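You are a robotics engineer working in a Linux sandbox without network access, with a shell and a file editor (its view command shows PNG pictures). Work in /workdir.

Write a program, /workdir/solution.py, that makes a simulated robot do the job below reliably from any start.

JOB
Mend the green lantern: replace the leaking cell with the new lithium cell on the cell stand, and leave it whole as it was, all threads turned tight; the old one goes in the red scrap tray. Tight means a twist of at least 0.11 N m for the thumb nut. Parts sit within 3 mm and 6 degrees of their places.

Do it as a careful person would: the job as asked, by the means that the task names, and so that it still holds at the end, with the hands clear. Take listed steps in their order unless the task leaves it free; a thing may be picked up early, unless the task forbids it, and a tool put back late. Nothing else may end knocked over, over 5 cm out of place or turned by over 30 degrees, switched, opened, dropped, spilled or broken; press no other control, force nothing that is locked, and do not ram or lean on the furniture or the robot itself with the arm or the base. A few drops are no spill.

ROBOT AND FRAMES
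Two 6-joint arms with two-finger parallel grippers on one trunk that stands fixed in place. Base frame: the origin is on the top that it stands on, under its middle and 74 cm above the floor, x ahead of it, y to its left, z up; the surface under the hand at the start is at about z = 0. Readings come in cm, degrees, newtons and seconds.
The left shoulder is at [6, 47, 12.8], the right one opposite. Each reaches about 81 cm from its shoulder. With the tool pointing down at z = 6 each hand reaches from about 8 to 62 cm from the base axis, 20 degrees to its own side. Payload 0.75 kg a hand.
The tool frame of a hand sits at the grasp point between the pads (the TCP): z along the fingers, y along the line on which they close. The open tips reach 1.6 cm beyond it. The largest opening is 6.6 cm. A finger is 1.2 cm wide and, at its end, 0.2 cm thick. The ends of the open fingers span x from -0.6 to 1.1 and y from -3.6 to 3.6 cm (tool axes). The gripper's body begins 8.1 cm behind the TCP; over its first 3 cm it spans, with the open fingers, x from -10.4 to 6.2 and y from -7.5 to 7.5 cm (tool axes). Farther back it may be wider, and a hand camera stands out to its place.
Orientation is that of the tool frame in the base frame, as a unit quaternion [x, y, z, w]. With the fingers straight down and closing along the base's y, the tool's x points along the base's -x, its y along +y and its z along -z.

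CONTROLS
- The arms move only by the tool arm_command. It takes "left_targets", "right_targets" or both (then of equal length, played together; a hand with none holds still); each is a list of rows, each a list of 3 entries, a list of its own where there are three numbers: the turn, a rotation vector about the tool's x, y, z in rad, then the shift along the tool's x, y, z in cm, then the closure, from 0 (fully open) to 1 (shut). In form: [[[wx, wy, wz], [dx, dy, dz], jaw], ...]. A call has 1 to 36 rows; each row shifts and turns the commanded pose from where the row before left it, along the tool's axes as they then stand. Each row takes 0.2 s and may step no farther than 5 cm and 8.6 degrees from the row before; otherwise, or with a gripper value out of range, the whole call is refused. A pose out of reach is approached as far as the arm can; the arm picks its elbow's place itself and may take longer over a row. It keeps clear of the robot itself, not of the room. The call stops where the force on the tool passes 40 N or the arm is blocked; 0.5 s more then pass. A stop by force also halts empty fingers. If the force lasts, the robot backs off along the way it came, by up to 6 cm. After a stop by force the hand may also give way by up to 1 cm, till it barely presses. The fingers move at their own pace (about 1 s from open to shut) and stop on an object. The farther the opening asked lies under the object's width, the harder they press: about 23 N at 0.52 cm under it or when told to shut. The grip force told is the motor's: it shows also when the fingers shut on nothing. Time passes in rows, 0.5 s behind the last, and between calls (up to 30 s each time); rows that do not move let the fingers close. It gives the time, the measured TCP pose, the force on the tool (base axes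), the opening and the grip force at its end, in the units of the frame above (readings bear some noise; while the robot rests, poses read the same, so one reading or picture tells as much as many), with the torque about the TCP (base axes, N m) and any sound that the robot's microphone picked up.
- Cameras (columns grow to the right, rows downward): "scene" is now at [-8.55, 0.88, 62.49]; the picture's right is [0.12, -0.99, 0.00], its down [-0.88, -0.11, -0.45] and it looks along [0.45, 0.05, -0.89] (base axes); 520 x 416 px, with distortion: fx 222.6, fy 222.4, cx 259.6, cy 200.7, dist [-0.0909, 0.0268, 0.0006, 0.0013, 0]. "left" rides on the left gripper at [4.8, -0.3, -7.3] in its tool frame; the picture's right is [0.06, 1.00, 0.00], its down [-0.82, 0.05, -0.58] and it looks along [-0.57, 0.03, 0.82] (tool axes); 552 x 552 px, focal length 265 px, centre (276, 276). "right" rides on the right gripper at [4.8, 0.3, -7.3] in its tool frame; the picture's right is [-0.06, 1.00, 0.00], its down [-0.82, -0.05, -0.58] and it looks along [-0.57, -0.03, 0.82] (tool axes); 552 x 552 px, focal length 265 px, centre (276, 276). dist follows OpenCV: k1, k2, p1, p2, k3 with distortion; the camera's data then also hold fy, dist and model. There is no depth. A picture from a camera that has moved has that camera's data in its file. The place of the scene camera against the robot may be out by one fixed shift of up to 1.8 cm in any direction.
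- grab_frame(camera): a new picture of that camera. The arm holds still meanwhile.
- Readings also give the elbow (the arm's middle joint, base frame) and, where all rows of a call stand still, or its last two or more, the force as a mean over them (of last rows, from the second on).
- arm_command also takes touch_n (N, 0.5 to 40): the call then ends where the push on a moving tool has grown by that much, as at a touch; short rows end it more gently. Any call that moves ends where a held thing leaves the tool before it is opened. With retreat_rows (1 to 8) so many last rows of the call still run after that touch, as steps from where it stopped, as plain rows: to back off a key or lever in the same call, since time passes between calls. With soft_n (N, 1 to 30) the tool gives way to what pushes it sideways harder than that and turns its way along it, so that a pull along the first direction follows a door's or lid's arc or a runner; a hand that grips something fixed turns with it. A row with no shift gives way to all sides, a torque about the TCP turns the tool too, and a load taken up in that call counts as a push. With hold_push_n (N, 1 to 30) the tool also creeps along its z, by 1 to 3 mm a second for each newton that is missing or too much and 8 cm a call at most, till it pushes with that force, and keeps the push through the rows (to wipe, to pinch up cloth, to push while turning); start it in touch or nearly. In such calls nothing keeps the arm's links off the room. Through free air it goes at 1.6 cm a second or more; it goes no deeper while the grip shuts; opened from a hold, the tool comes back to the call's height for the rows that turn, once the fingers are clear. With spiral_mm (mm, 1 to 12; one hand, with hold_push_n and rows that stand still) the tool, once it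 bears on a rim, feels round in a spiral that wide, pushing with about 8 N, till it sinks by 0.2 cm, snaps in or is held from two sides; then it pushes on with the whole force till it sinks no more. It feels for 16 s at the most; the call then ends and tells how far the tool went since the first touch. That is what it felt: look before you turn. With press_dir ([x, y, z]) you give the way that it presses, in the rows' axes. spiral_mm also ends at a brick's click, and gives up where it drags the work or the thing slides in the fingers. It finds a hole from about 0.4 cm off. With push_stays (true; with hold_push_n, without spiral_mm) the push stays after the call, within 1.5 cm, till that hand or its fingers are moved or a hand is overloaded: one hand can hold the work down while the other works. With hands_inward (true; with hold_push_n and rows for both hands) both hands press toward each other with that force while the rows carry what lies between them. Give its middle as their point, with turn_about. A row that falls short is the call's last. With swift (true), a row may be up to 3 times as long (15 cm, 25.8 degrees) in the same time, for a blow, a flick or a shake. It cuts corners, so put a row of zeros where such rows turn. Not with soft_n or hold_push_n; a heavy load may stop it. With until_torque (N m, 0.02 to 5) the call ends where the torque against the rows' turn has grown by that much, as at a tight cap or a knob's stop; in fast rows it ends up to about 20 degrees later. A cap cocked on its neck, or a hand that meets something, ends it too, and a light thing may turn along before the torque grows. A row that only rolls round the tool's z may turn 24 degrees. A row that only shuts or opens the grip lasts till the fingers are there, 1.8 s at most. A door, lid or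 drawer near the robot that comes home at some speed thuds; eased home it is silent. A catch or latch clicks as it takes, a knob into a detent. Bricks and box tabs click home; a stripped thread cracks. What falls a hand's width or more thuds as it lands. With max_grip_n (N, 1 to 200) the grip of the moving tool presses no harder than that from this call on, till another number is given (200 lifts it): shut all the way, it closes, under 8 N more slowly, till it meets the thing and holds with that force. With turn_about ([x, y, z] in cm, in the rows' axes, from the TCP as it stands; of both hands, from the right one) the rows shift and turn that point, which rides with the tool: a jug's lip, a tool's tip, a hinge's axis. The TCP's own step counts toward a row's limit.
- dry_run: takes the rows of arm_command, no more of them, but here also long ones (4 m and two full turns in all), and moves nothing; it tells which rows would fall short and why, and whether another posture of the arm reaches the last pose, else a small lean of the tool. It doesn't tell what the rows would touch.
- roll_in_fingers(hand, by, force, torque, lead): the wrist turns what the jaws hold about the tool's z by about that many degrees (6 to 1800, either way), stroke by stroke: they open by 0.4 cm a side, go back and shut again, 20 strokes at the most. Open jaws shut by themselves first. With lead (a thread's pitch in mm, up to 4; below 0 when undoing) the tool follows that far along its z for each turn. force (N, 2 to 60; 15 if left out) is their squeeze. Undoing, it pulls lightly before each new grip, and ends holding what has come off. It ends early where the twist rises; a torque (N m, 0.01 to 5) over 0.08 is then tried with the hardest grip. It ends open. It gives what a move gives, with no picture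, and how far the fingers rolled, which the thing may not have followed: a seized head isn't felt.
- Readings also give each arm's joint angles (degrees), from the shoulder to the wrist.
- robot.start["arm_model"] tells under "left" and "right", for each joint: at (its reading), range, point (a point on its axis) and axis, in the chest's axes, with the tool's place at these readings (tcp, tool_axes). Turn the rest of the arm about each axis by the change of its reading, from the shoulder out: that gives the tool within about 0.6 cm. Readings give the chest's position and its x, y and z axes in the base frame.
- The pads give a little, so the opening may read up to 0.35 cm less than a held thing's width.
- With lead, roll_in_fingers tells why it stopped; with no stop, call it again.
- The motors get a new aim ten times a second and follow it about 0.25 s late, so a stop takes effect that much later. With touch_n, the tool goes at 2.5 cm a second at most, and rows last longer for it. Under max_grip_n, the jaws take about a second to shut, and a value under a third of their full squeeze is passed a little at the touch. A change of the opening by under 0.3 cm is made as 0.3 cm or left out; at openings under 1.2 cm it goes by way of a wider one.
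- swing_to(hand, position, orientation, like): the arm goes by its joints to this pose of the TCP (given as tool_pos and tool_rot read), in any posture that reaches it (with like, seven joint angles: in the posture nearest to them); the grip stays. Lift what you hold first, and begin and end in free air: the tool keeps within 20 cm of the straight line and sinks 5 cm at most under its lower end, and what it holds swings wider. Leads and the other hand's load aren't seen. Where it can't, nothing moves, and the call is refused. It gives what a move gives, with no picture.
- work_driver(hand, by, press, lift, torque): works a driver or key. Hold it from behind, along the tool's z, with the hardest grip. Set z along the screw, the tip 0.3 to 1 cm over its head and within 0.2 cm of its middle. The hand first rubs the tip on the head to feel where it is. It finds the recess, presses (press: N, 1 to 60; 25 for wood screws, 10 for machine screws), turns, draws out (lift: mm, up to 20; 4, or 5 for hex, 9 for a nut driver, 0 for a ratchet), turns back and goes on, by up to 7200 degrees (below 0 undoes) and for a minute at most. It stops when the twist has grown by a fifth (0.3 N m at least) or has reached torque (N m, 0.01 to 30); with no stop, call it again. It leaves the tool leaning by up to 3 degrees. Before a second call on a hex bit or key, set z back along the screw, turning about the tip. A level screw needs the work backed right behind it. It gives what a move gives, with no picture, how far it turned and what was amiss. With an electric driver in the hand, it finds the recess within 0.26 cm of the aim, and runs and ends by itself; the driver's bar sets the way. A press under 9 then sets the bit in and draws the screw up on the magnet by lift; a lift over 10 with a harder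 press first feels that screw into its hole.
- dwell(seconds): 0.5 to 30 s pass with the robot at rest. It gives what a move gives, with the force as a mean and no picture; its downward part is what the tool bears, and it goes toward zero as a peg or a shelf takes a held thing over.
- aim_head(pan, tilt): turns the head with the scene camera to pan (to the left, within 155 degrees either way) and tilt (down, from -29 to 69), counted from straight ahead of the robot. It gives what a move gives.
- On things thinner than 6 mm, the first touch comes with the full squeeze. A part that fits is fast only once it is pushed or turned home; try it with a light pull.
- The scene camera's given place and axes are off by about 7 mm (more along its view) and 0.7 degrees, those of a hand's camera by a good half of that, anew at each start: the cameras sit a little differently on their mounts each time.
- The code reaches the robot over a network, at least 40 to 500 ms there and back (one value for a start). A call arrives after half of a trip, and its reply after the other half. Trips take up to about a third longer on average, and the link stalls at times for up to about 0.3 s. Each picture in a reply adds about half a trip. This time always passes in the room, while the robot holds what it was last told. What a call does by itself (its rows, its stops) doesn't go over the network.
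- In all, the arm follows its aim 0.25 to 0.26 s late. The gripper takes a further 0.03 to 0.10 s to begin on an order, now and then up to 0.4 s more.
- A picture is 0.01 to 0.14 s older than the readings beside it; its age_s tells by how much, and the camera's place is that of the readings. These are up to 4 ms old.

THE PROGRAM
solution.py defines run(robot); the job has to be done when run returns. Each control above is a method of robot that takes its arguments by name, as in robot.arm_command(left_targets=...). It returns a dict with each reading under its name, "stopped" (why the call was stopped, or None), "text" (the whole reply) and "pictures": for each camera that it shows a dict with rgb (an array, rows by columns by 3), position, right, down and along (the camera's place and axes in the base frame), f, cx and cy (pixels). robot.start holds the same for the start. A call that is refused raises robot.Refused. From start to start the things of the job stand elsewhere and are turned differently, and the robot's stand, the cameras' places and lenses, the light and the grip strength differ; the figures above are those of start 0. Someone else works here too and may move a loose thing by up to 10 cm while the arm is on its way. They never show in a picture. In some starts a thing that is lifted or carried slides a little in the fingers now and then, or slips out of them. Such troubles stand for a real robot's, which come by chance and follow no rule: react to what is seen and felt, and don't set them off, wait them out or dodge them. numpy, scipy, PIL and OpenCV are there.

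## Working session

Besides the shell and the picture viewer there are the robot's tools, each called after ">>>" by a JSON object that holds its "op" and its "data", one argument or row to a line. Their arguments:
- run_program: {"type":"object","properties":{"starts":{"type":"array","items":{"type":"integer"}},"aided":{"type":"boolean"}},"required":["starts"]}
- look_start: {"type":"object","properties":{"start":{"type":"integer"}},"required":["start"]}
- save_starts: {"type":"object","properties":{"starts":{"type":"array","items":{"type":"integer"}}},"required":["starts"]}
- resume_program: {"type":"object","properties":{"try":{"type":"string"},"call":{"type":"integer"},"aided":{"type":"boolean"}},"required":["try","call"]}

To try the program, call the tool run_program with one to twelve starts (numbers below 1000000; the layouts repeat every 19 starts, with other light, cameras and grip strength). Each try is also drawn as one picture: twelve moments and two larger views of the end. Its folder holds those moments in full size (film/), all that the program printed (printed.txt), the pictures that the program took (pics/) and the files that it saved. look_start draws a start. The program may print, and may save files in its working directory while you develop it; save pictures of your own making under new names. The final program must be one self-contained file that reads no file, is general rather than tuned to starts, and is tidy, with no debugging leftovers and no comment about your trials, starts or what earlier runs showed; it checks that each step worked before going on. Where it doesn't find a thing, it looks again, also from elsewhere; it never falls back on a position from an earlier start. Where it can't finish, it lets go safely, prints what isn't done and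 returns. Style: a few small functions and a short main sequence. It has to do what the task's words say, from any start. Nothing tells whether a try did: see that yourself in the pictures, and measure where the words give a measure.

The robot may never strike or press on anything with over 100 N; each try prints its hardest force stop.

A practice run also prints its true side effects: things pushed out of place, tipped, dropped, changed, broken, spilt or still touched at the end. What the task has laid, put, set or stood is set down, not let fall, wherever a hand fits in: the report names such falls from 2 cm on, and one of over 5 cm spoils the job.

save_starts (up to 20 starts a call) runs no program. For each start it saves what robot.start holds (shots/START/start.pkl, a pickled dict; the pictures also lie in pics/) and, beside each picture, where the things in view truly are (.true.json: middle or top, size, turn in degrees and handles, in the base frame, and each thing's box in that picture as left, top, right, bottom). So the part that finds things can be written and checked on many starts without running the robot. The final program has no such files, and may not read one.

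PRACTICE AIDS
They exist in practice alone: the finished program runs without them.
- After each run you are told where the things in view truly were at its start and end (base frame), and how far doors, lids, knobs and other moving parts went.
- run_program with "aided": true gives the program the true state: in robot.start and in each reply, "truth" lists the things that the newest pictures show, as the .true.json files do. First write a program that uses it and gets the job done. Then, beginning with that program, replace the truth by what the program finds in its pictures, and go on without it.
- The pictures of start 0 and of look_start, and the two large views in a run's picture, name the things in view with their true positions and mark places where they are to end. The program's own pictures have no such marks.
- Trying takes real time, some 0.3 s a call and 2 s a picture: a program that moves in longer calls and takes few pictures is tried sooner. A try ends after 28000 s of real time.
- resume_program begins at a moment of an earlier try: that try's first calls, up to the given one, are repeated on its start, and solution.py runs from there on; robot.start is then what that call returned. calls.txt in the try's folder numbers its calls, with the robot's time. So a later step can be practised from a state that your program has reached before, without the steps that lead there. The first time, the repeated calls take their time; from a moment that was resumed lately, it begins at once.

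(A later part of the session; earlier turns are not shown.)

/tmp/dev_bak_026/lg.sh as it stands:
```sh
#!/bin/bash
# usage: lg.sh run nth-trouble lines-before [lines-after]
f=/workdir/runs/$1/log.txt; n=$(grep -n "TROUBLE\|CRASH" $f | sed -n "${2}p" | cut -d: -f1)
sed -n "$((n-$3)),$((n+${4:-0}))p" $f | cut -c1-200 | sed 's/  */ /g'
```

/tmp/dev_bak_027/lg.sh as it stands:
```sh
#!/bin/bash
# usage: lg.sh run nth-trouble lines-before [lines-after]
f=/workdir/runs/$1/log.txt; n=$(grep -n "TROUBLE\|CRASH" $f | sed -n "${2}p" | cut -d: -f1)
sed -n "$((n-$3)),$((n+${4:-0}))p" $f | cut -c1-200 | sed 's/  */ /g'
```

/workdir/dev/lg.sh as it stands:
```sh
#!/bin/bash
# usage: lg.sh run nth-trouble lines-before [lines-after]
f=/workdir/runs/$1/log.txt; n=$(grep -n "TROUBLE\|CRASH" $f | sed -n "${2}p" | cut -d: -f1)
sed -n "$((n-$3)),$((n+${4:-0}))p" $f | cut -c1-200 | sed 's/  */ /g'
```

>>> {"op": "run_program", "data": {
  "starts": [41,45,47,48,49,50,51,52,53,54,55,56],
  "aided": true
}}

```text
start 41: the program ran to its end; ended at 1354 s after 629 calls; force stops 0; side effects: none; picture: runs/031_start41/film.png
truly, at the start (base frame, cm): lantern base middle [20.2, 2.8, 7.6], turned -38.0 degrees; lithium cell middle [16.4, 14.7, 3.3], turned -63.0 degrees; cell cover middle [20.2, 2.8, 5.9], turned -38.0 degrees; reflector disc middle [20.2, 2.8, 8.1], turned -38.0 degrees; lantern globe middle [20.2, 2.8, 10.1], turned -38.0 degrees; lantern hood middle [20.2, 2.8, 13.0], turned -38.0 degrees; thumb nut middle [20.2, 2.8, 14.8], turned -38.0 degrees; red scrap tray top [39.3, -7.2, 0.4], turned -171.0 degrees; cell stand middle [32.0, 20.0, 1.0], turned -90.0 degrees; scrap tray middle [39.3, -7.2, 1.4], turned -171.0 degrees; travel adapter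 middle [45.0, 7.0, 2.3], turned -82.0 degrees; leaflet middle [60.8, -0.7, 13.3], turned -91.0 degrees
truly, at the end (base frame, cm): lantern base middle [19.8, 0.7, 7.6], turned -33.0 degrees; cell cover middle [19.8, 0.6, 5.9], turned -33.0 degrees; reflector disc middle [19.8, 0.7, 8.1], turned -36.0 degrees; lantern globe middle [19.8, 0.7, 10.1], turned -33.0 degrees; lantern hood middle [19.8, 0.7, 13.0], turned -33.0 degrees; thumb nut middle [19.8, 0.7, 14.8], turned -78.0 degrees; leaking cell middle [36.2, -8.8, 3.7], turned 115.0 degrees; red scrap tray top [39.3, -7.2, 0.4], turned -171.0 degrees; light bulb middle [25.0, -53.0, 2.9], turned -8.0 degrees; cell stand middle [32.0, 20.0, 1.0], turned -90.0 degrees
The lantern is mended.

start 45: the program ran to its end; ended at 6032 s after 4335 calls; force stops 0; side effects: none; picture: runs/031_start45/film.png
truly, at the start (base frame, cm): lantern base middle [16.7, 0.4, 7.6], turned -174.0 degrees; lithium cell middle [38.0, 9.0, 3.3], turned -138.0 degrees; cell cover middle [16.7, 0.4, 5.9], turned -174.0 degrees; reflector disc middle [16.7, 0.4, 8.1], turned -174.0 degrees; lantern globe middle [16.7, 0.4, 10.1], turned -174.0 degrees; lantern hood middle [16.7, 0.4, 13.0], turned -174.0 degrees; thumb nut middle [16.7, 0.4, 14.8], turned -174.0 degrees; red scrap tray top [32.9, -15.6, 0.4], turned 141.0 degrees; scrap tray middle [32.9, -15.6, 1.4], turned 141.0 degrees; cell stand middle [32.0, 15.0, 1.0], turned -90.0 degrees; travel adapter middle [45.0, 2.0, 2.3], turned -82.0 degrees; leaflet middle [60.1, -12.6, 13.3], turned -91.0 degrees
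truly, at the end (base frame, cm): lantern base middle [17.0, 0.3, 7.6], turned 179.0 degrees; lithium cell middle [15.0, 0.4, 3.8], turned 148.0 degrees; cell cover middle [17.0, 0.4, 5.9], turned 179.0 degrees; reflector disc middle [17.0, 0.4, 8.1], turned 179.0 degrees; lantern globe middle [17.0, 0.4, 10.1], turned 179.0 degrees; lantern hood middle [16.9, 0.3, 13.0], turned 179.0 degrees; thumb nut middle [17.0, 0.3, 15.2], turned 43.0 degrees; leaking cell middle [30.9, -15.4, 3.7], turned -129.0 degrees; red scrap tray top [32.9, -15.6, 0.4], turned 141.0 degrees; light bulb middle [25.0, -58.0, 2.9], turned -8.0 degrees; scrap tray middle [32.9, -15.6, 1.4], turned 141.0 degrees; cell stand middle [32.0, 15.0, 1.0], turned -90.0 degrees
Trying to take off the thumb nut: something is in the way of the right hand.
Trying to lift off the cover with all that stands on it: the cover does not come off.
Trying to turn the thumb nut tight: something is in the way of the right hand.
Trying to turn the thumb nut tight: something is in the way of the right hand.
Trying to turn the thumb nut tight: something is in the way of the right hand.
Trying to turn the thumb nut tight: something is in the way of the right hand.
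Not done: turn the thumb nut tight; stand the lantern where it was.

start 47: the program ran to its end; ended at 1471 s after 745 calls; force stops 0; side effects: none; picture: runs/031_start47/film.png
truly, at the start (base frame, cm): lantern base middle [38.0, 0.8, 7.6], turned -23.0 degrees; lithium cell middle [25.7, 10.4, 3.3], turned -54.0 degrees; cell cover middle [38.0, 0.8, 5.9], turned -23.0 degrees; reflector disc middle [38.0, 0.8, 8.1], turned -23.0 degrees; diode tower middle [38.0, 0.8, 10.3], turned -23.0 degrees; lantern globe middle [38.0, 0.8, 10.1], turned -23.0 degrees; lantern hood middle [38.0, 0.8, 13.0], turned -23.0 degrees; thumb nut middle [38.0, 0.8, 14.8], turned -23.0 degrees; red scrap tray top [32.5, -20.0, 0.4], turned -90.0 degrees; scrap tray middle [32.5, -20.0, 1.4], turned -90.0 degrees; travel adapter middle [45.0, 17.0, 2.3], turned -82.0 degrees; cell stand middle [32.0, 30.0, 1.0], turned -90.0 degrees; leaflet middle [59.5, 10.8, 13.3], turned -88.0 degrees; light bulb middle [25.0, -43.0, 2.9], turned -8.0 degrees
truly, at the end (base frame, cm): lantern base middle [38.1, 0.8, 7.6], turned -23.0 degrees; cell cover middle [38.1, 0.8, 5.9], turned -23.0 degrees; reflector disc middle [38.2, 0.8, 8.1], turned -22.0 degrees; lantern globe middle [38.2, 0.7, 10.1], turned -25.0 degrees; lantern hood middle [38.1, 0.8, 13.0], turned -25.0 degrees; thumb nut middle [38.1, 0.8, 14.8], turned 164.0 degrees; leaking cell middle [31.7, -23.2, 3.7], turned 91.0 degrees; red scrap tray top [32.5, -20.0, 0.4], turned -90.0 degrees; light bulb middle [25.0, -43.0, 2.9], turned -8.0 degrees; cell stand middle [32.0, 30.0, 1.0], turned -90.0 degrees; scrap tray middle [32.5, -20.0, 1.4], turned -90.0 degrees; travel adapter middle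 [45.0, 17.0, 2.3], turned -82.0 degrees
Trying to lift off the cover with all that stands on it: the cover does not come off.
Trying to put the new cell in the lantern: the left arm was stopped: stopped in row 6 (left hand): the held thing left the tool; the commanded pose is now the measured one.
The lantern is mended.

start 48: the program ran to its end; ended at 1151 s after 520 calls; force stops 0; side effects: none; picture: runs/031_start48/film.png
truly, at the start (base frame, cm): lantern base middle [35.9, 13.0, 7.6], turned -105.0 degrees; lithium cell middle [31.6, 21.4, 3.3], turned -51.0 degrees; cell cover middle [35.9, 13.0, 5.9], turned -105.0 degrees; reflector disc middle [35.9, 13.0, 8.1], turned -105.0 degrees; diode tower middle [35.9, 13.0, 10.3], turned -105.0 degrees; lantern globe middle [35.9, 13.0, 10.1], turned -105.0 degrees; lantern hood middle [35.9, 13.0, 13.0], turned -105.0 degrees; thumb nut middle [35.9, 13.0, 14.8], turned -105.0 degrees; red scrap tray top [36.3, -0.5, 0.4], turned 5.0 degrees; light bulb middle [25.0, -43.0, 2.9], turned -8.0 degrees; cell stand middle [32.0, 30.0, 1.0], turned -90.0 degrees; travel adapter middle [45.0, 17.0, 2.3], turned -82.0 degrees
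truly, at the end (base frame, cm): lantern base middle [36.5, 12.4, 7.6], turned -94.0 degrees; lithium cell middle [36.5, 10.4, 3.8], turned -80.0 degrees; cell cover middle [22.2, 14.5, 1.7], turned -62.0 degrees; reflector disc middle [22.1, 14.5, 3.9], turned -62.0 degrees; diode tower middle [21.7, 14.5, 6.1], turned -60.0 degrees; lantern globe middle [22.2, 14.4, 5.9], turned -63.0 degrees; lantern hood middle [36.6, 12.5, 8.1], turned -95.0 degrees; thumb nut middle [28.2, 16.5, 0.8], turned -130.0 degrees; leaking cell middle [33.2, 0.1, 3.7], turned 146.0 degrees; red scrap tray top [36.3, -0.5, 0.4], turned 5.0 degrees; light bulb middle [25.0, -43.0, 2.9], turned -8.0 degrees; cell stand middle [32.0, 30.0, 1.0], turned -90.0 degrees; travel adapter middle [45.0, 17.0, 2.3], turned -82.0 degrees
Trying to put the cover back with all that stands on it: the cover cannot be made out.
Trying to put the cover back with all that stands on it: the cover cannot be made out.
Trying to put the cover back with all that stands on it: the cover cannot be made out.
Trying to put the cover back with all that stands on it: the cover cannot be made out.
Not done: put the cover back with all that stands on it; put the thumb nut on the rod; turn the thumb nut tight; stand the lantern where it was.

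start 49: the program ran to its end; ended at 1166 s after 581 calls; force stops 0; side effects: none; picture: runs/031_start49/film.png
truly, at the start (base frame, cm): lantern base middle [31.9, 3.2, 7.6], turned -103.0 degrees; lithium cell middle [19.8, 1.7, 3.3], turned -132.0 degrees; cell cover middle [31.9, 3.2, 5.9], turned -103.0 degrees; reflector disc middle [31.9, 3.2, 8.1], turned -103.0 degrees; diode tower middle [31.9, 3.2, 10.3], turned -103.0 degrees; lantern globe middle [31.9, 3.2, 10.1], turned -103.0 degrees; lantern hood middle [31.9, 3.2, 13.0], turned -103.0 degrees; thumb nut middle [31.9, 3.2, 14.8], turned -103.0 degrees; red scrap tray top [32.5, -25.0, 0.4], turned -90.0 degrees; scrap tray middle [32.5, -25.0, 1.4], turned -90.0 degrees; cell stand middle [32.0, 25.0, 1.0], turned -90.0 degrees; travel adapter middle [45.0, 12.0, 2.3], turned -82.0 degrees; leaflet middle [58.9, 1.3, 13.3], turned -91.0 degrees; light bulb middle [25.0, -48.0, 2.9], turned -8.0 degrees
truly, at the end (base frame, cm): lantern base middle [29.2, 7.9, 7.6], turned -95.0 degrees; lithium cell middle [29.4, 9.9, 3.8], turned -95.0 degrees; lithium cell middle [19.8, 1.7, 3.3], turned -132.0 degrees; cell cover middle [15.2, 13.3, 1.7], turned -74.0 degrees; reflector disc middle [15.2, 13.3, 3.9], turned -74.0 degrees; diode tower middle [15.2, 13.2, 6.1], turned -74.0 degrees; lantern globe middle [15.2, 13.3, 5.9], turned -74.0 degrees; lantern hood middle [15.2, 13.3, 8.8], turned -74.0 degrees; thumb nut middle [21.2, 20.7, 0.8], turned -134.0 degrees; leaking cell middle [31.9, -27.9, 3.7], turned 62.0 degrees; red scrap tray top [32.5, -25.0, 0.4], turned -90.0 degrees; light bulb middle [25.0, -48.0, 2.9], turned -8.0 degrees; scrap tray middle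 [32.5, -25.0, 1.4], turned -90.0 degrees; cell stand middle [32.0, 25.0, 1.0], turned -90.0 degrees; travel adapter middle [45.0, 12.0, 2.3], turned -82.0 degrees
Trying to put the new cell in the lantern: the new cell cannot be made out.
Trying to put the new cell in the lantern: the new cell cannot be made out.
Trying to put the new cell in the lantern: the new cell cannot be made out.
Trying to put the new cell in the lantern: the new cell cannot be made out.
Not done: put the new cell in the lantern; put the cover back with all that stands on it; put the thumb nut on the rod; turn the thumb nut tight; stand the lantern where it was.

start 50: the program ran to its end; ended at 1167 s after 578 calls; force stops 0; side effects: none; picture: runs/031_start50/film.png
truly, at the start (base frame, cm): lantern base middle [17.3, 12.8, 7.6], turned -78.0 degrees; lithium cell middle [39.8, 10.1, 3.3], turned -3.0 degrees; cell cover middle [17.3, 12.8, 5.9], turned -78.0 degrees; reflector disc middle [17.3, 12.8, 8.1], turned -78.0 degrees; lantern globe middle [17.3, 12.8, 10.1], turned -78.0 degrees; lantern hood middle [17.3, 12.8, 13.0], turned -78.0 degrees; thumb nut middle [17.3, 12.8, 14.8], turned -78.0 degrees; red scrap tray top [32.7, -1.5, 0.4], turned -173.0 degrees; light bulb middle [25.0, -43.0, 2.9], turned -8.0 degrees; cell stand middle [32.0, 30.0, 1.0], turned -90.0 degrees; travel adapter middle [45.0, 17.0, 2.3], turned -82.0 degrees
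truly, at the end (base frame, cm): lantern base middle [17.3, 12.7, 7.6], turned -79.0 degrees; cell cover middle [17.3, 12.7, 5.9], turned -79.0 degrees; reflector disc middle [17.4, 12.8, 8.1], turned -80.0 degrees; lantern globe middle [17.5, 12.7, 10.1], turned -80.0 degrees; lantern hood middle [17.4, 12.7, 13.0], turned -80.0 degrees; thumb nut middle [17.3, 12.7, 14.8], turned -139.0 degrees; leaking cell middle [29.6, -1.0, 3.7], turned 116.0 degrees; red scrap tray top [32.7, -1.5, 0.4], turned -173.0 degrees; light bulb middle [25.0, -43.0, 2.9], turned -8.0 degrees; cell stand middle [32.0, 30.0, 1.0], turned -90.0 degrees; travel adapter middle [45.0, 17.0, 2.3], turned -82.0 degrees
The lantern is mended.

start 51: the program ran to its end; ended at 1596 s after 739 calls; force stops 0; side effects: none; picture: runs/031_start51/film.png
truly, at the start (base frame, cm): lantern base middle [30.8, 2.8, 7.6], turned -128.0 degrees; lithium cell middle [44.8, -4.2, 3.3], turned 69.0 degrees; cell cover middle [30.8, 2.8, 5.9], turned -128.0 degrees; reflector disc middle [30.8, 2.8, 8.1], turned -128.0 degrees; diode tower middle [30.8, 2.8, 10.3], turned -128.0 degrees; lantern globe middle [30.8, 2.8, 10.1], turned -128.0 degrees; lantern hood middle [30.8, 2.8, 13.0], turned -128.0 degrees; thumb nut middle [30.8, 2.8, 14.8], turned -128.0 degrees; red scrap tray top [32.5, -30.0, 0.4], turned -90.0 degrees; cell stand middle [32.0, 20.0, 1.0], turned -90.0 degrees; scrap tray middle [32.5, -30.0, 1.4], turned -90.0 degrees; travel adapter middle [45.0, 7.0, 2.3], turned -82.0 degrees; leaflet middle [61.1, -1.0, 13.3], turned -84.0 degrees; light bulb middle [25.0, -53.0, 2.9], turned -8.0 degrees
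truly, at the end (base frame, cm): lantern base middle [30.9, 2.8, 7.6], turned -129.0 degrees; cell cover middle [30.8, 2.8, 5.9], turned -129.0 degrees; reflector disc middle [30.9, 2.7, 8.1], turned -129.0 degrees; lantern globe middle [30.8, 2.7, 10.1], turned -129.0 degrees; lantern hood middle [30.8, 2.8, 13.0], turned -129.0 degrees; thumb nut middle [30.9, 2.8, 14.8], turned 171.0 degrees; leaking cell middle [31.3, -33.1, 3.7], turned 56.0 degrees; red scrap tray top [32.5, -30.0, 0.4], turned -90.0 degrees; light bulb middle [25.0, -53.0, 2.9], turned -8.0 degrees; scrap tray middle [32.5, -30.0, 1.4], turned -90.0 degrees; cell stand middle [32.0, 20.0, 1.0], turned -90.0 degrees
The lantern is mended.

start 52: the program ran to its end; ended at 1486 s after 698 calls; force stops 0; side effects: none; picture: runs/031_start52/film.png
truly, at the start (base frame, cm): lantern base middle [35.7, 7.1, 7.6], turned -67.0 degrees; lithium cell middle [17.3, 1.6, 3.3], turned 140.0 degrees; cell cover middle [35.7, 7.1, 5.9], turned -67.0 degrees; reflector disc middle [35.7, 7.1, 8.1], turned -67.0 degrees; diode tower middle [35.7, 7.1, 10.3], turned -67.0 degrees; lantern globe middle [35.7, 7.1, 10.1], turned -67.0 degrees; lantern hood middle [35.7, 7.1, 13.0], turned -67.0 degrees; thumb nut middle [35.7, 7.1, 14.8], turned -67.0 degrees; red scrap tray top [40.0, -7.7, 0.4], turned 14.0 degrees; cell stand middle [32.0, 20.0, 1.0], turned -90.0 degrees; scrap tray middle [40.0, -7.7, 1.4], turned 14.0 degrees; travel adapter middle [45.0, 7.0, 2.3], turned -82.0 degrees; leaflet middle [60.9, 3.3, 13.3], turned -87.0 degrees
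truly, at the end (base frame, cm): lantern base middle [35.6, 7.3, 7.6], turned -65.0 degrees; cell cover middle [35.6, 7.3, 5.9], turned -66.0 degrees; reflector disc middle [35.5, 7.3, 8.1], turned -67.0 degrees; lantern globe middle [35.6, 7.3, 10.1], turned -67.0 degrees; lantern hood middle [35.6, 7.2, 13.0], turned -67.0 degrees; thumb nut middle [35.6, 7.3, 14.8], turned -118.0 degrees; leaking cell middle [37.5, -9.2, 3.7], turned -135.0 degrees; red scrap tray top [40.0, -7.7, 0.4], turned 14.0 degrees; light bulb middle [25.0, -53.0, 2.9], turned -8.0 degrees; cell stand middle [32.0, 20.0, 1.0], turned -90.0 degrees
The lantern is mended.

start 53: the program ran to its end; ended at 1732 s after 768 calls; force stops 0; side effects: none; picture: runs/031_start53/film.png
truly, at the start (base frame, cm): lantern base middle [30.8, 0.0, 7.6], turned -109.0 degrees; lithium cell middle [19.9, 0.9, 3.3], turned -175.0 degrees; cell cover middle [30.8, 0.0, 5.9], turned -109.0 degrees; reflector disc middle [30.8, 0.0, 8.1], turned -109.0 degrees; diode tower middle [30.8, 0.0, 10.3], turned -109.0 degrees; lantern globe middle [30.8, 0.0, 10.1], turned -109.0 degrees; lantern hood middle [30.8, 0.0, 13.0], turned -109.0 degrees; thumb nut middle [30.8, 0.0, 14.8], turned -109.0 degrees; red scrap tray top [27.5, -35.0, 0.4], turned -90.0 degrees; cell stand middle [27.0, 15.0, 1.0], turned -90.0 degrees; travel adapter middle [40.0, 2.0, 2.3], turned -82.0 degrees; leaflet middle [54.8, -13.1, 13.3], turned -90.0 degrees; scrap tray middle [27.5, -35.0, 1.4], turned -90.0 degrees
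truly, at the end (base frame, cm): lantern base middle [31.1, 0.0, 7.6], turned -108.0 degrees; cell cover middle [31.0, 0.0, 5.9], turned -108.0 degrees; reflector disc middle [31.1, 0.0, 8.1], turned -107.0 degrees; lantern globe middle [31.1, 0.0, 10.1], turned -108.0 degrees; lantern hood middle [31.0, 0.0, 13.0], turned -108.0 degrees; thumb nut middle [31.1, 0.0, 14.8], turned 68.0 degrees; leaking cell middle [26.5, -38.0, 3.7], turned 50.0 degrees; red scrap tray top [27.5, -35.0, 0.4], turned -90.0 degrees; light bulb middle [20.0, -58.0, 2.9], turned -8.0 degrees; scrap tray middle [27.5, -35.0, 1.4], turned -90.0 degrees; cell stand middle [27.0, 15.0, 1.0], turned -90.0 degrees; leaflet middle [54.8, -13.1, 13.3], turned -90.0 degrees
Trying to take off the thumb nut: the thumb nut does not come off.
The lantern is mended.

start 54: the program ran to its end; ended at 1508 s after 657 calls; force stops 0; side effects: none; picture: runs/031_start54/film.png
truly, at the start (base frame, cm): lantern base middle [43.6, 20.2, 7.6], turned -57.0 degrees; lithium cell middle [22.8, 3.9, 3.3], turned -50.0 degrees; cell cover middle [43.6, 20.2, 5.9], turned -57.0 degrees; reflector disc middle [43.6, 20.2, 8.1], turned -57.0 degrees; lantern globe middle [43.6, 20.2, 10.1], turned -57.0 degrees; lantern hood middle [43.6, 20.2, 13.0], turned -57.0 degrees; thumb nut middle [43.6, 20.2, 14.8], turned -57.0 degrees; red scrap tray top [31.8, -13.3, 0.4], turned -139.0 degrees; cell stand middle [32.0, 15.0, 1.0], turned -90.0 degrees; light bulb middle [25.0, -58.0, 2.9], turned -8.0 degrees; travel adapter middle [45.0, 2.0, 2.3], turned -82.0 degrees
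truly, at the end (base frame, cm): lantern base middle [45.7, 19.4, 7.6], turned -53.0 degrees; cell cover middle [45.7, 19.4, 5.9], turned -52.0 degrees; reflector disc middle [45.7, 19.3, 8.1], turned -49.0 degrees; lantern globe middle [45.7, 19.2, 10.1], turned -50.0 degrees; lantern hood middle [45.7, 19.4, 13.0], turned -47.0 degrees; thumb nut middle [45.7, 19.4, 14.8], turned -110.0 degrees; leaking cell middle [29.9, -16.3, 3.7], turned 93.0 degrees; red scrap tray top [31.8, -13.3, 0.4], turned -139.0 degrees; light bulb middle [25.0, -58.0, 2.9], turned -8.0 degrees; scrap tray middle [31.8, -13.3, 1.4], turned -139.0 degrees; cell stand middle [32.0, 15.0, 1.0], turned -90.0 degrees; leaflet middle [61.1, -14.9, 13.3], turned -94.0 degrees
Trying to lift off the cover with all that stands on it: the cover is not in the hand.
The lantern is mended.

start 55: the program ran to its end; ended at 1232 s after 629 calls; force stops 0; side effects: none; picture: runs/031_start55/film.png
truly, at the start (base frame, cm): lantern base middle [16.0, 15.0, 7.6], turned -48.0 degrees; lithium cell middle [38.8, 9.2, 3.3], turned -141.0 degrees; cell cover middle [16.0, 15.0, 5.9], turned -48.0 degrees; reflector disc middle [16.0, 15.0, 8.1], turned -48.0 degrees; lantern globe middle [16.0, 15.0, 10.1], turned -48.0 degrees; lantern hood middle [16.0, 15.0, 13.0], turned -48.0 degrees; thumb nut middle [16.0, 15.0, 14.8], turned -48.0 degrees; red scrap tray top [25.4, -5.0, 0.4], turned -7.0 degrees; light bulb middle [25.0, -58.0, 2.9], turned -8.0 degrees; cell stand middle [32.0, 15.0, 1.0], turned -90.0 degrees
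truly, at the end (base frame, cm): lantern base middle [16.6, 14.2, 7.6], turned -52.0 degrees; cell cover middle [16.7, 14.1, 5.9], turned -53.0 degrees; reflector disc middle [16.7, 14.2, 8.1], turned -52.0 degrees; lantern globe middle [16.7, 14.1, 10.1], turned -53.0 degrees; lantern hood middle [16.7, 14.2, 13.0], turned -53.0 degrees; thumb nut middle [16.6, 14.2, 14.8], turned -104.0 degrees; leaking cell middle [22.6, -3.7, 3.7], turned 109.0 degrees; light bulb middle [25.0, -58.0, 2.9], turned -8.0 degrees; cell stand middle [32.0, 15.0, 1.0], turned -90.0 degrees
Trying to lift off the cover with all that stands on it: the cover does not come off.
Trying to lift off the cover with all that stands on it: the cover does not come off.
Trying to put the new cell in the lantern: the left arm was stopped: stopped in row 10 (left hand): the held thing left the tool; the commanded pose is now the measured one.
The lantern is mended.

start 56: the program ran to its end; ended at 6805 s after 4992 calls; force stops 0; side effects: none; picture: runs/031_start56/film.png
truly, at the start (base frame, cm): lantern base middle [42.3, -8.7, 7.6], turned -20.0 degrees; lithium cell middle [32.0, 4.7, 3.3], turned -142.0 degrees; cell cover middle [42.3, -8.7, 5.9], turned -20.0 degrees; reflector disc middle [42.3, -8.7, 8.1], turned -20.0 degrees; diode tower middle [42.3, -8.7, 10.3], turned -20.0 degrees; lantern globe middle [42.3, -8.7, 10.1], turned -20.0 degrees; lantern hood middle [42.3, -8.7, 13.0], turned -20.0 degrees; thumb nut middle [42.3, -8.7, 14.8], turned -20.0 degrees; red scrap tray top [32.5, -30.0, 0.4], turned -90.0 degrees; scrap tray middle [32.5, -30.0, 1.4], turned -90.0 degrees; travel adapter middle [45.0, 7.0, 2.3], turned -82.0 degrees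; cell stand middle [32.0, 20.0, 1.0], turned -90.0 degrees; leaflet middle [62.4, 3.3, 13.3], turned -92.0 degrees; light bulb middle [25.0, -53.0, 2.9], turned -8.0 degrees
truly, at the end (base frame, cm): lantern base middle [39.6, -8.8, 7.6], turned -25.0 degrees; lithium cell middle [41.5, -9.7, 3.8], turned -50.0 degrees; cell cover middle [39.5, -8.9, 5.9], turned -25.0 degrees; reflector disc middle [39.5, -8.8, 8.1], turned -26.0 degrees; lantern globe middle [39.3, -8.8, 10.1], turned -25.0 degrees; lantern hood middle [39.5, -8.8, 13.0], turned -26.0 degrees; thumb nut middle [39.6, -8.8, 15.1], turned 69.0 degrees; leaking cell middle [31.7, -32.9, 3.7], turned -152.0 degrees; red scrap tray top [32.5, -30.0, 0.4], turned -90.0 degrees; light bulb middle [25.0, -53.0, 2.9], turned -8.0 degrees; scrap tray middle [32.5, -30.0, 1.4], turned -90.0 degrees; cell stand middle [32.0, 20.0, 1.0], turned -90.0 degrees
Trying to take off the thumb nut: something is in the way of the right hand.
Trying to take off the thumb nut: something is in the way of the right hand.
Trying to turn the thumb nut tight: something is in the way of the right hand.
Trying to turn the thumb nut tight: something is in the way of the right hand.
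Trying to turn the thumb nut tight: something is in the way of the right hand.
Trying to turn the thumb nut tight: something is in the way of the right hand.
Not done: turn the thumb nut tight; stand the lantern where it was.
```

```bash
cd /workdir && dev/lg.sh 031_start47 1 12 0; echo; dev/lg.sh 031_start47 2 6 3; echo; dev/lg.sh 031_start53 1 10 0; echo; dev/lg.sh 031_start54 1 6 12; echo; dev/lg.sh 031_start55 3 6 3; echo; dev/lg.sh 031_start49 1 12 0
```

```text
 246 l move [35.48 9.37 16.9 ] err [ 0.06 -0.09 0.09] [ 0.2 -0.1 -0. ] F [1.0, -2.2, 1.6] w 6.6
 247 l move [35.48 9.37 7.7 ] err [ 0.11 -0.13 0. ] [-0. 0.1 0. ] F [1.4, -1.2, -0.2] w 6.6
 248 l move [35.48 9.37 7.7 ] err [ 0.06 0.02 -0.04] [-0.1 -0. 0. ] F [1.2, -1.3, -0.6] w 6.6
 249 l grip 0 -> 5.47 32.9 [35.51 9.36 7.67]
 250 l move [35.48 9.37 9.7 ] err [ 0.11 -0.13 -0.25] [ 0. -0. 0.1] F [0.2, -1.0, -2.0] w 5.47
 252 hold cover [0.33 0. 0.84] axis [-0. 0.] true [35.6, 9.8] z6.0 yaw 17.0 tilt 0 est [35.2 9.23 7.7 ] z 6.0 w 5.47
 252 fit #40 n7 q 0.76 [35.39 8.96 -0.01] d [ 0.13 -0.35 -0.01] yaw 18.93 lean 0.02
 252 fit #40 n7 q 0.95 [35.33 9.15 1.76] d [ 0.08 -0.16 0.03] yaw 16.63 lean 0.04
 253 l PUSH [35.48 9.37 7.7 ] err [ 0.02 -0.02 0.03] [-0.1 0. 0. ] F [1.2, -2.2, -1.3] w 5.47
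 254 l PUSH [35.5 9.36 7.73] err [-0.01 -0. 0.01] [0. 0. 0.] F [0.3, -0.9, -2.4] w 5.47
 255 l grip 7.1 -> 6.6 0.2 [35.5 9.35 7.74]
 256 l move [35.5 9.36 17.43] err [-0.1 0.03 0.31] [0. 0. 0.1] F [-1.2, 2.0, -1.6] w 6.6
 256 TROUBLE the cover does not come off

 462 l PUSH [37.23 9.9 11.48] err [-0.16 0.11 -0.22] [ 0.4 -0.2 0.2] F [-0.1, 0.9, -0.6] w 1.63
 463 l PUSH [37.23 9.9 11.03] err [-0.03 -0.03 -0.02] [-0.2 0. 0. ] F [1.6, -1.9, -0.2] w 1.63
 464 l PUSH [37.23 9.9 10.57] err [-0.01 -0.03 -0.12] [-0.1 -0. 0.3] F [3.7, -3.6, -0.4] w 1.63
 465 l PUSH [37.23 9.9 10.12] err [-0.08 -0.03 -0.26] [ 0.3 -0.1 0. ] F [0.8, -2.7, -0.6] w 1.63
 466 l PUSH [37.23 9.9 9.36] err [-0.03 -0.08 0.01] [-0.1 0.1 0.3] F [0.2, -1.5, -0.5] w 1.63
 467 !! arm_command stopped in row 6 (left hand): the held thing left the tool; the commanded pose is now the measured one
 467 TROUBLE the left arm was stopped: stopped in row 6 (left hand): the held thing left the tool; the commanded pose is now the measured one
 468 l grip 3.13 -> 3.09 0.0 [37.28 9.99 8.76]
 469 l move [37.28 9.99 19.5 ] err [-0.04 0.11 0.38] [-0.2 0.2 0.2] F [-3.8, 3.3, -3.9] w 3.09
 471 fit #79 n7 q 0.85 [35.31 9.31 -0.12] d [ 0.02 0.01 -0.12] yaw 17.34 lean 0.14

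 206 l move [39.3 13.89 16.85] err [-0. 0.01 0.03] [-0.2 -0.1 -0.1] F [-0.3, 1.7, -1.0] w 4.47
 207 l grip 0 -> 2.68 27.8 [39.27 13.87 16.89]
 208 l move [39.3 13.89 18.85] err [ 0.13 0.07 -0.22] [ 0.1 -0. 0.1] F [3.6, -3.3, 2.0] w 2.68
 210 hold thumb nut [0.22 0. 0.93] axis [-0.11 -0.04] true [39.5, 14.5] z16.3 yaw -158.0 tilt 0 est [39.26 14.12 17.14] z 16.34 w 2.68
 210 fit #35 n12 q 0.72 [39.09 14.15 -0.01] d [-0. -0.01 -0.01] yaw 88.66 lean 0.1
 210 fit #35 n12 q 0.76 [39.15 14.02 1.64] d [ 0.06 -0.14 -0.12] yaw 88.63 lean 1.12
 211 l PUSH [39.3 13.89 16.85] err [-0.05 0.02 0.24] [-0.1 0. 0.1] F [-0.6, 1.2, -2.9] w 2.68
 212 l PUSH [39.26 13.92 17.09] err [-0.01 -0.01 0.03] [ 0.2 -0. -0.1] F [0.7, -0.8, -0.2] w 2.68
 213 l grip 4.5 -> 4.49 0.1 [39.3 13.97 17.12]
 214 l move [39.26 13.92 19.84] err [-0. -0.05 0.13] [ 0.1 -0.1 -0. ] F [-2.7, 1.8, -2.4] w 4.49
 214 TROUBLE the thumb nut does not come off

 178 l move [44.46 18.02 16.9 ] err [ 0.05 0. -0.11] [ 0. 0.2 -0.3] F [3.6, -2.2, 1.2] w 6.58
 179 l move [44.46 18.02 16.9 ] err [ 0.07 -0.01 -0.15] [ 0. 0. -0.1] F [1.2, -1.2, 0.1] w 6.58
 180 l move [44.46 18.02 7.7 ] err [-0.12 0.06 0.05] [-0.2 0.2 0. ] F [-1.1, 0.8, -1.1] w 6.58
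 181 l move [44.46 18.02 7.7 ] err [ 0. -0.03 -0.03] [-0.1 0. -0. ] F [0.9, -0.6, 0.4] w 6.58
 182 l grip 0 -> 5.47 32.2 [44.47 17.99 7.66]
 183 l move [44.46 18.02 9.7 ] err [-0.09 0.05 -0.11] [-0.2 0.1 0.2] F [0.3, 1.5, -1.5] w 5.15
 185 TROUBLE the cover is not in the hand
 186 l grip 6.97 -> 6.55 0.1 [44.38 18.01 9.65]
 187 l move [44.38 18.01 19.5 ] err [ 0.09 -0.07 -0.08] [-0. 0. -0.1] F [4.1, -2.4, 2.3] w 6.55
 189 fit #29 n12 q 0.85 [44.14 18.18 0.09] d [-0.1 0.01 0.09] yaw -32.83 lean 0.93
 189 measure lantern True [44.31 18.05 0. ] -32.83 None proud 0.09 true [44.6, 19.3] z0.0 yaw -31.0 tilt 0
 189 fit #29 n5 q 0.91 [44.18 18.15 4.28] d [-0.13 0.1 0.08] yaw -32.93 lean 1.05
 189 measure cover True [44.22 18.12 4.2 ] -32.93 [0. 4.2] proud 0.08 true [44.5, 19.3] z4.2 yaw -31.0 tilt 0
 190 r grip 8.1 -> 6.6 0.0 [ 31.92 -47.01 25.13]
 191 r move [ 31.92 -47.01 25.13] err [0. 0. 0.] [-0. 0. -0.] F [-0.5, -0.4, 0.6] w 6.6
 191 === step 3 take_off_cover clock 428.6
 192 l move [31.97 46.99 25. ] err [-0.11 -0.04 0.08] [ 0.3 -0.4 0.1] F [0.8, 0.4, 0.9] w 6.55
 193 r move [ 31.97 -47.01 25. ] err [-0. 0.01 0.04] [ 0. -0.1 0. ] F [0.7, -1.1, 0.3] w 6.6
 195 free place cover [39. 33.5 0. ]

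 324 measure new cell True [39.38 9.07 0. ] -0.0 None proud -0.06 true [38.8, 9.2] z0.0 yaw -141.0 tilt 0
 325 l move [39.47 8.97 9.37] err [-0.03 -0.07 -0.14] [0.3 0.2 0. ] F [0.5, -2.0, 0.4] w 3.3
 326 l move [39.47 8.97 9.37] err [-0.02 0.03 -0.05] [ 0.1 -0.1 -0.3] F [3.6, -3.6, 1.2] w 3.3
 327 l move [39.47 8.97 6.62] err [-0.01 -0.03 0.17] [-0.1 -0.1 -0.1] F [1.6, -1.7, 0.4] w 3.3
 328 l grip 0 -> 1.65 33.0 [39.41 8.95 6.82]
 329 !! arm_command stopped in row 10 (left hand): the held thing left the tool; the commanded pose is now the measured one
 329 TROUBLE the left arm was stopped: stopped in row 10 (left hand): the held thing left the tool; the commanded pose is now the measured one
 330 l grip 3.15 -> 3.09 0.2 [39.37 9.01 8.31]
 331 l move [39.37 9.01 19.5 ] err [-0.07 0.06 0.22] [ 0.1 -0.4 -0.1] F [-0.5, -0.7, -1.1] w 3.09
 332 r grip 8.09 -> 6.59 0.1 [ 31.95 -47.03 25.16]

 419 r move [ 31.99 -46.98 25. ] err [ 0.08 -0.01 0.06] [-0.1 -0.3 0.1] F [0.6, -0.4, -0.3] w 3.34
 421 spot [13.33 44. 0. ] 0.83
 422 l move [13.33 44. 19.5 ] err [ 0.06 -0.11 -0.01] [-0.2 -0.2 0.2] F [-0.7, 0.8, -0.4] w 6.59
 424 fit #76 n2 q 0.18 [12.84 43.44 0.01] d [-0.49 -0.56 0.01] yaw 0.0 lean 0.04
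 424 fit #76 n2 wide q 0.25 [13.5 46.57 -0.01] d [ 0.17 2.57 -0.01] yaw 0.0 lean 0.0
 424 spot [ 5.12 49. 0. ] 0.58
 424 measure new cell False [13.33 44. 0. ] -0.0 None proud 0.0 true [29.4, 9.9] z0.5 yaw -95.0 tilt 0
 425 l move [13.33 44. 19.5 ] err [ 0.02 0.14 -0.01] [-0. 0.1 0.1] F [-0.3, -1.5, 0.9] w 6.59
 427 fit #77 n2 q 0.17 [13.56 44.81 -0. ] d [ 0.22 0.81 -0. ] yaw 0.0 lean 0.04
 427 fit #77 n2 wide q 0.18 [13.86 47.26 -0.03] d [ 0.53 3.26 -0.03] yaw 0.0 lean 0.01
 427 spot [ 8.73 34.72 0. ] 0.33
 427 measure new cell False [13.33 44. 0. ] -0.0 None proud 0.0 true [29.4, 9.9] z0.5 yaw -95.0 tilt 0
 427 TROUBLE the new cell cannot be made out
```

```bash
cd /workdir && grep -A75 "=== step 7" runs/031_start48/log.txt | cut -c1-190 | sed 's/  */ /g' | sed -n 22,75p
```

```text
 336 l move [22.61 13.65 12.7 ] err [-0.05 -0.01 -0.03] [-0. -0.1 0.1] F [-0.2, 0.3, -1.0] w 6.57
 337 l move [22.61 13.65 12.7 ] err [-0.03 -0.01 -0.08] [0. 0.2 0.1] F [0.6, 1.2, -1.0] w 6.57
 338 l move [22.61 13.65 3.5 ] err [ 0.12 -0.11 0.09] [ 0.1 -0. -0.3] F [-0.7, 0.4, 0.2] w 6.57
 339 l move [22.61 13.65 3.5 ] err [ 0.02 -0. -0.02] [-0. 0.1 0.3] F [0.3, -1.9, -0.6] w 6.57
 340 l grip 0 -> 5.49 29.0 [22.62 13.66 3.5 ]
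 341 l move [22.61 13.65 5.5 ] err [-0.05 0.18 -0.29] [-0. 0.5 -0.1] F [-1.0, 1.4, -3.4] w 5.49
 343 hold cover [0.23 0. 0.85] axis [ 0.13 -0.05] true [22.3, 14.4] z1.7 yaw -62.0 tilt 0 est [22.44 14.03 3.5 ] z 1.8 w 5.49
 344 l move [22.55 13.81 19.94] err [-0.04 0.06 -0.05] [ 0. -0.2 0.1] F [-0.3, 0.3, -2.4] w 5.35
 345 l move [36.41 7.49 19.94] err [0.04 0.07 0.06] [ 0.1 0.1 -0.1] F [0.2, -0.1, -1.4] w 5.35
 349 hold cover [0.23 0. 0.85] axis [ 0.13 -0.05] true [22.2, 14.5] z0.0 yaw -62.0 tilt 0 est [36.46 7.78 18.27] z 16.57 w 5.35
 349 hold cover [0.23 0. 0.85] axis [ 0.13 -0.05] true [22.2, 14.5] z0.0 yaw -62.0 tilt 0 est [36.46 7.78 18.27] z 16.57 w 5.35
 349 fit #57 n7 q 0.76 [36.77 11.92 -0.09] d [-0.05 0.02 -0.09] yaw 85.15 lean 0.15
 350 l move [36.8 11.68 19.95] err [-0.02 -0.07 -0.17] [ 0.2 -0.1 -0.2] F [-0.2, -0.1, -1.9] w 5.35
 351 l move [36.8 11.68 18.55] err [ 0.09 -0.13 -0.04] [-0. -0.3 -0.1] F [2.6, -3.1, 0.9] w 5.35
 352 l move [36.8 11.68 18.55] err [-0.13 0.05 -0.11] [0.3 0. 0. ] F [1.8, -1.7, 0.0] w 5.35
 353 l move [36.8 11.68 16.75] err [-0.04 -0. 0.2 ] [-0. -0.2 -0. ] F [-2.7, 2.7, -2.2] w 5.35
 357 hold cover [0.23 0. 0.85] axis [ 0.13 -0.05] true [22.2, 14.5] z0.0 yaw -62.0 tilt 0 est [36.8 11.88 15.24] z 13.54 w 5.35
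 357 hold cover [0.23 0. 0.85] axis [ 0.13 -0.05] true [22.2, 14.5] z0.0 yaw -62.0 tilt 0 est [36.8 11.88 15.24] z 13.54 w 5.35
 358 l move [36.8 11.68 16.15] err [ 0.03 -0.03 -0.01] [-0.1 -0. 0. ] F [2.4, -3.3, 1.5] w 5.35
 359 l PUSH [36.8 11.68 15.69] err [-0.01 -0.01 0.09] [-0. -0.1 0. ] F [0.4, 0.1, 0.1] w 5.35
 360 l PUSH [36.8 11.68 15.24] err [-0.07 0.08 -0.09] [0. 0.1 0. ] F [-0.9, 2.2, -1.5] w 5.35
 361 l PUSH [36.8 11.68 14.79] err [-0.06 0.08 0.08] [-0. 0. 0.] F [-2.4, 3.3, -1.8] w 5.35
 362 l PUSH [36.8 11.68 14.35] err [-0.03 -0.05 0.13] [ 0.1 -0.1 -0. ] F [-1.1, 0.5, -1.4] w 5.35
 363 l PUSH [36.8 11.68 13.98] err [-0.09 0.09 0.02] [ 0.2 0.1 -0. ] F [-1.5, 2.2, -1.6] w 5.35
 364 l PUSH [36.8 11.68 13.49] err [-0.03 0.05 0.1 ] [ 0.1 0.1 -0. ] F [-0.7, 0.1, -0.5] w 5.35
 365 l PUSH [36.8 11.68 12.99] err [0.02 0.01 0.18] [-0.1 -0.1 -0. ] F [-0.1, 0.0, -0.8] w 5.35
 366 l PUSH [36.8 11.68 12.5 ] err [-0.06 0.06 0.05] [ 0.1 0. -0. ] F [-1.6, 1.8, -1.0] w 5.35
 367 l PUSH [36.8 11.68 12.01] err [-0.01 0.01 0.22] [-0.1 -0. 0. ] F [-0.3, 1.2, -1.4] w 5.35
 368 l PUSH [36.8 11.68 11.51] err [ 0.01 -0.02 0.13] [ 0.1 -0.1 -0.1] F [0.1, -0.4, 0.1] w 5.35
 369 l PUSH [36.8 11.68 11.02] err [0. 0.02 0.17] [-0.2 -0.1 0. ] F [-0.7, 1.6, -1.1] w 5.35
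 370 l PUSH [36.8 11.68 10.53] err [-0.03 0.02 0.21] [ 0.1 -0.1 -0.1] F [-0.1, 0.2, -0.7] w 5.35
 371 l PUSH [36.8 11.68 10.03] err [-0.04 0.03 0.21] [-0. -0.2 -0.1] F [-0.3, -0.3, -0.3] w 5.35
 372 l PUSH [36.8 11.68 9.54] err [-0.01 0.05 0.1 ] [-0.1 -0.1 -0. ] F [-0.1, 0.0, -1.4] w 5.35
 373 l PUSH [36.8 11.68 9.05] err [-0.02 0.05 0.07] [ 0. -0. -0.] F [-1.8, 0.6, -1.2] w 5.35
 377 hold cover [0.23 0. 0.85] axis [ 0.13 -0.05] true [22.2, 14.5] z0.0 yaw -62.0 tilt 0 est [36.83 11.93 7.41] z 5.71 w 5.35
 377 hold cover [0.23 0. 0.85] axis [ 0.13 -0.05] true [22.2, 14.5] z0.0 yaw -62.0 tilt 0 est [36.83 11.93 7.41] z 5.71 w 5.35
 378 l move [36.8 11.68 8.85] err [-0.01 0.04 0.09] [-0.1 -0.1 -0. ] F [-1.5, 1.6, -0.9] w 5.35
 379 l PUSH [36.8 11.68 8.54] err [-0.09 0.09 -0.04] [0.1 0. 0. ] F [-2.7, 1.3, -1.9] w 5.35
 380 l PUSH [36.8 11.68 8.14] err [-0.02 0.03 0.1 ] [ 0.1 -0. -0. ] F [-1.2, 1.5, -1.5] w 5.35
 381 l PUSH [36.8 11.68 7.74] err [-0.02 0.05 0.16] [-0. -0.1 -0. ] F [-0.1, -0.1, -0.2] w 5.35
 382 l PUSH [36.8 11.68 7.35] err [-0.03 0.06 0.13] [-0.1 -0. 0. ] F [-1.6, 2.1, -1.9] w 5.35
 383 l PUSH [36.77 11.74 7.48] err [-0.05 0.03 0.07] [0.1 0.1 0. ] F [-1.2, 1.9, -2.3] w 5.35
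 384 l grip 7.1 -> 6.59 0.1 [36.71 11.74 7.56]
 385 l move [36.77 11.74 17.18] err [-0. 0.14 -0.07] [-0. 0. 0.1] F [-0.1, 0.3, 0.2] w 6.59
 386 l move [36.76 11.87 19.5 ] err [0.01 0.06 0.04] [ 0.2 0.1 -0.1] F [-2.8, 3.6, -2.7] w 6.59
 387 l move [36.82 11.9 19.5 ] err [ 0.02 0.02 -0.06] [-0. -0.1 0.1] F [2.3, -1.1, -0.3] w 6.59
 389 fit #62 n12 q 0.52 [36.74 11.67 -0.05] d [-0.08 -0.24 -0.05] yaw 85.45 lean 0.67
 389 fit #62 n12 wide q 0.52 [36.74 11.66 -0.07] d [-0.08 -0.24 -0.07] yaw 85.45 lean 0.68
 389 spot [36.75 13.25 0. ] 0.67
 389 measure lantern True [36.65 11.79 0. ] 85.45 None proud -0.07 true [36.5, 12.4] z0.0 yaw -94.0 tilt 0
 389 fit #62 n5 q 0.38 [36.79 12.85 3.99] d [ 0.14 1.05 -0.21] yaw 85.28 lean 0.56
 389 measure cover False [36.65 11.79 4.2 ] 85.45 [0. 4.2] proud 0.02 true [22.2, 14.5] z0.0 yaw -62.0 tilt 0
 390 l move [36.65 11.79 19.5 ] err [-0.02 -0.06 0.28] [0.3 0. 0.2] F [1.0, -1.0, 0.0] w 6.59
 392 fit #63 n12 q 0.46 [36.71 11.84 -0.2 ] d [ 0.06 0.05 -0.2 ] yaw 85.03 lean 0.17
```

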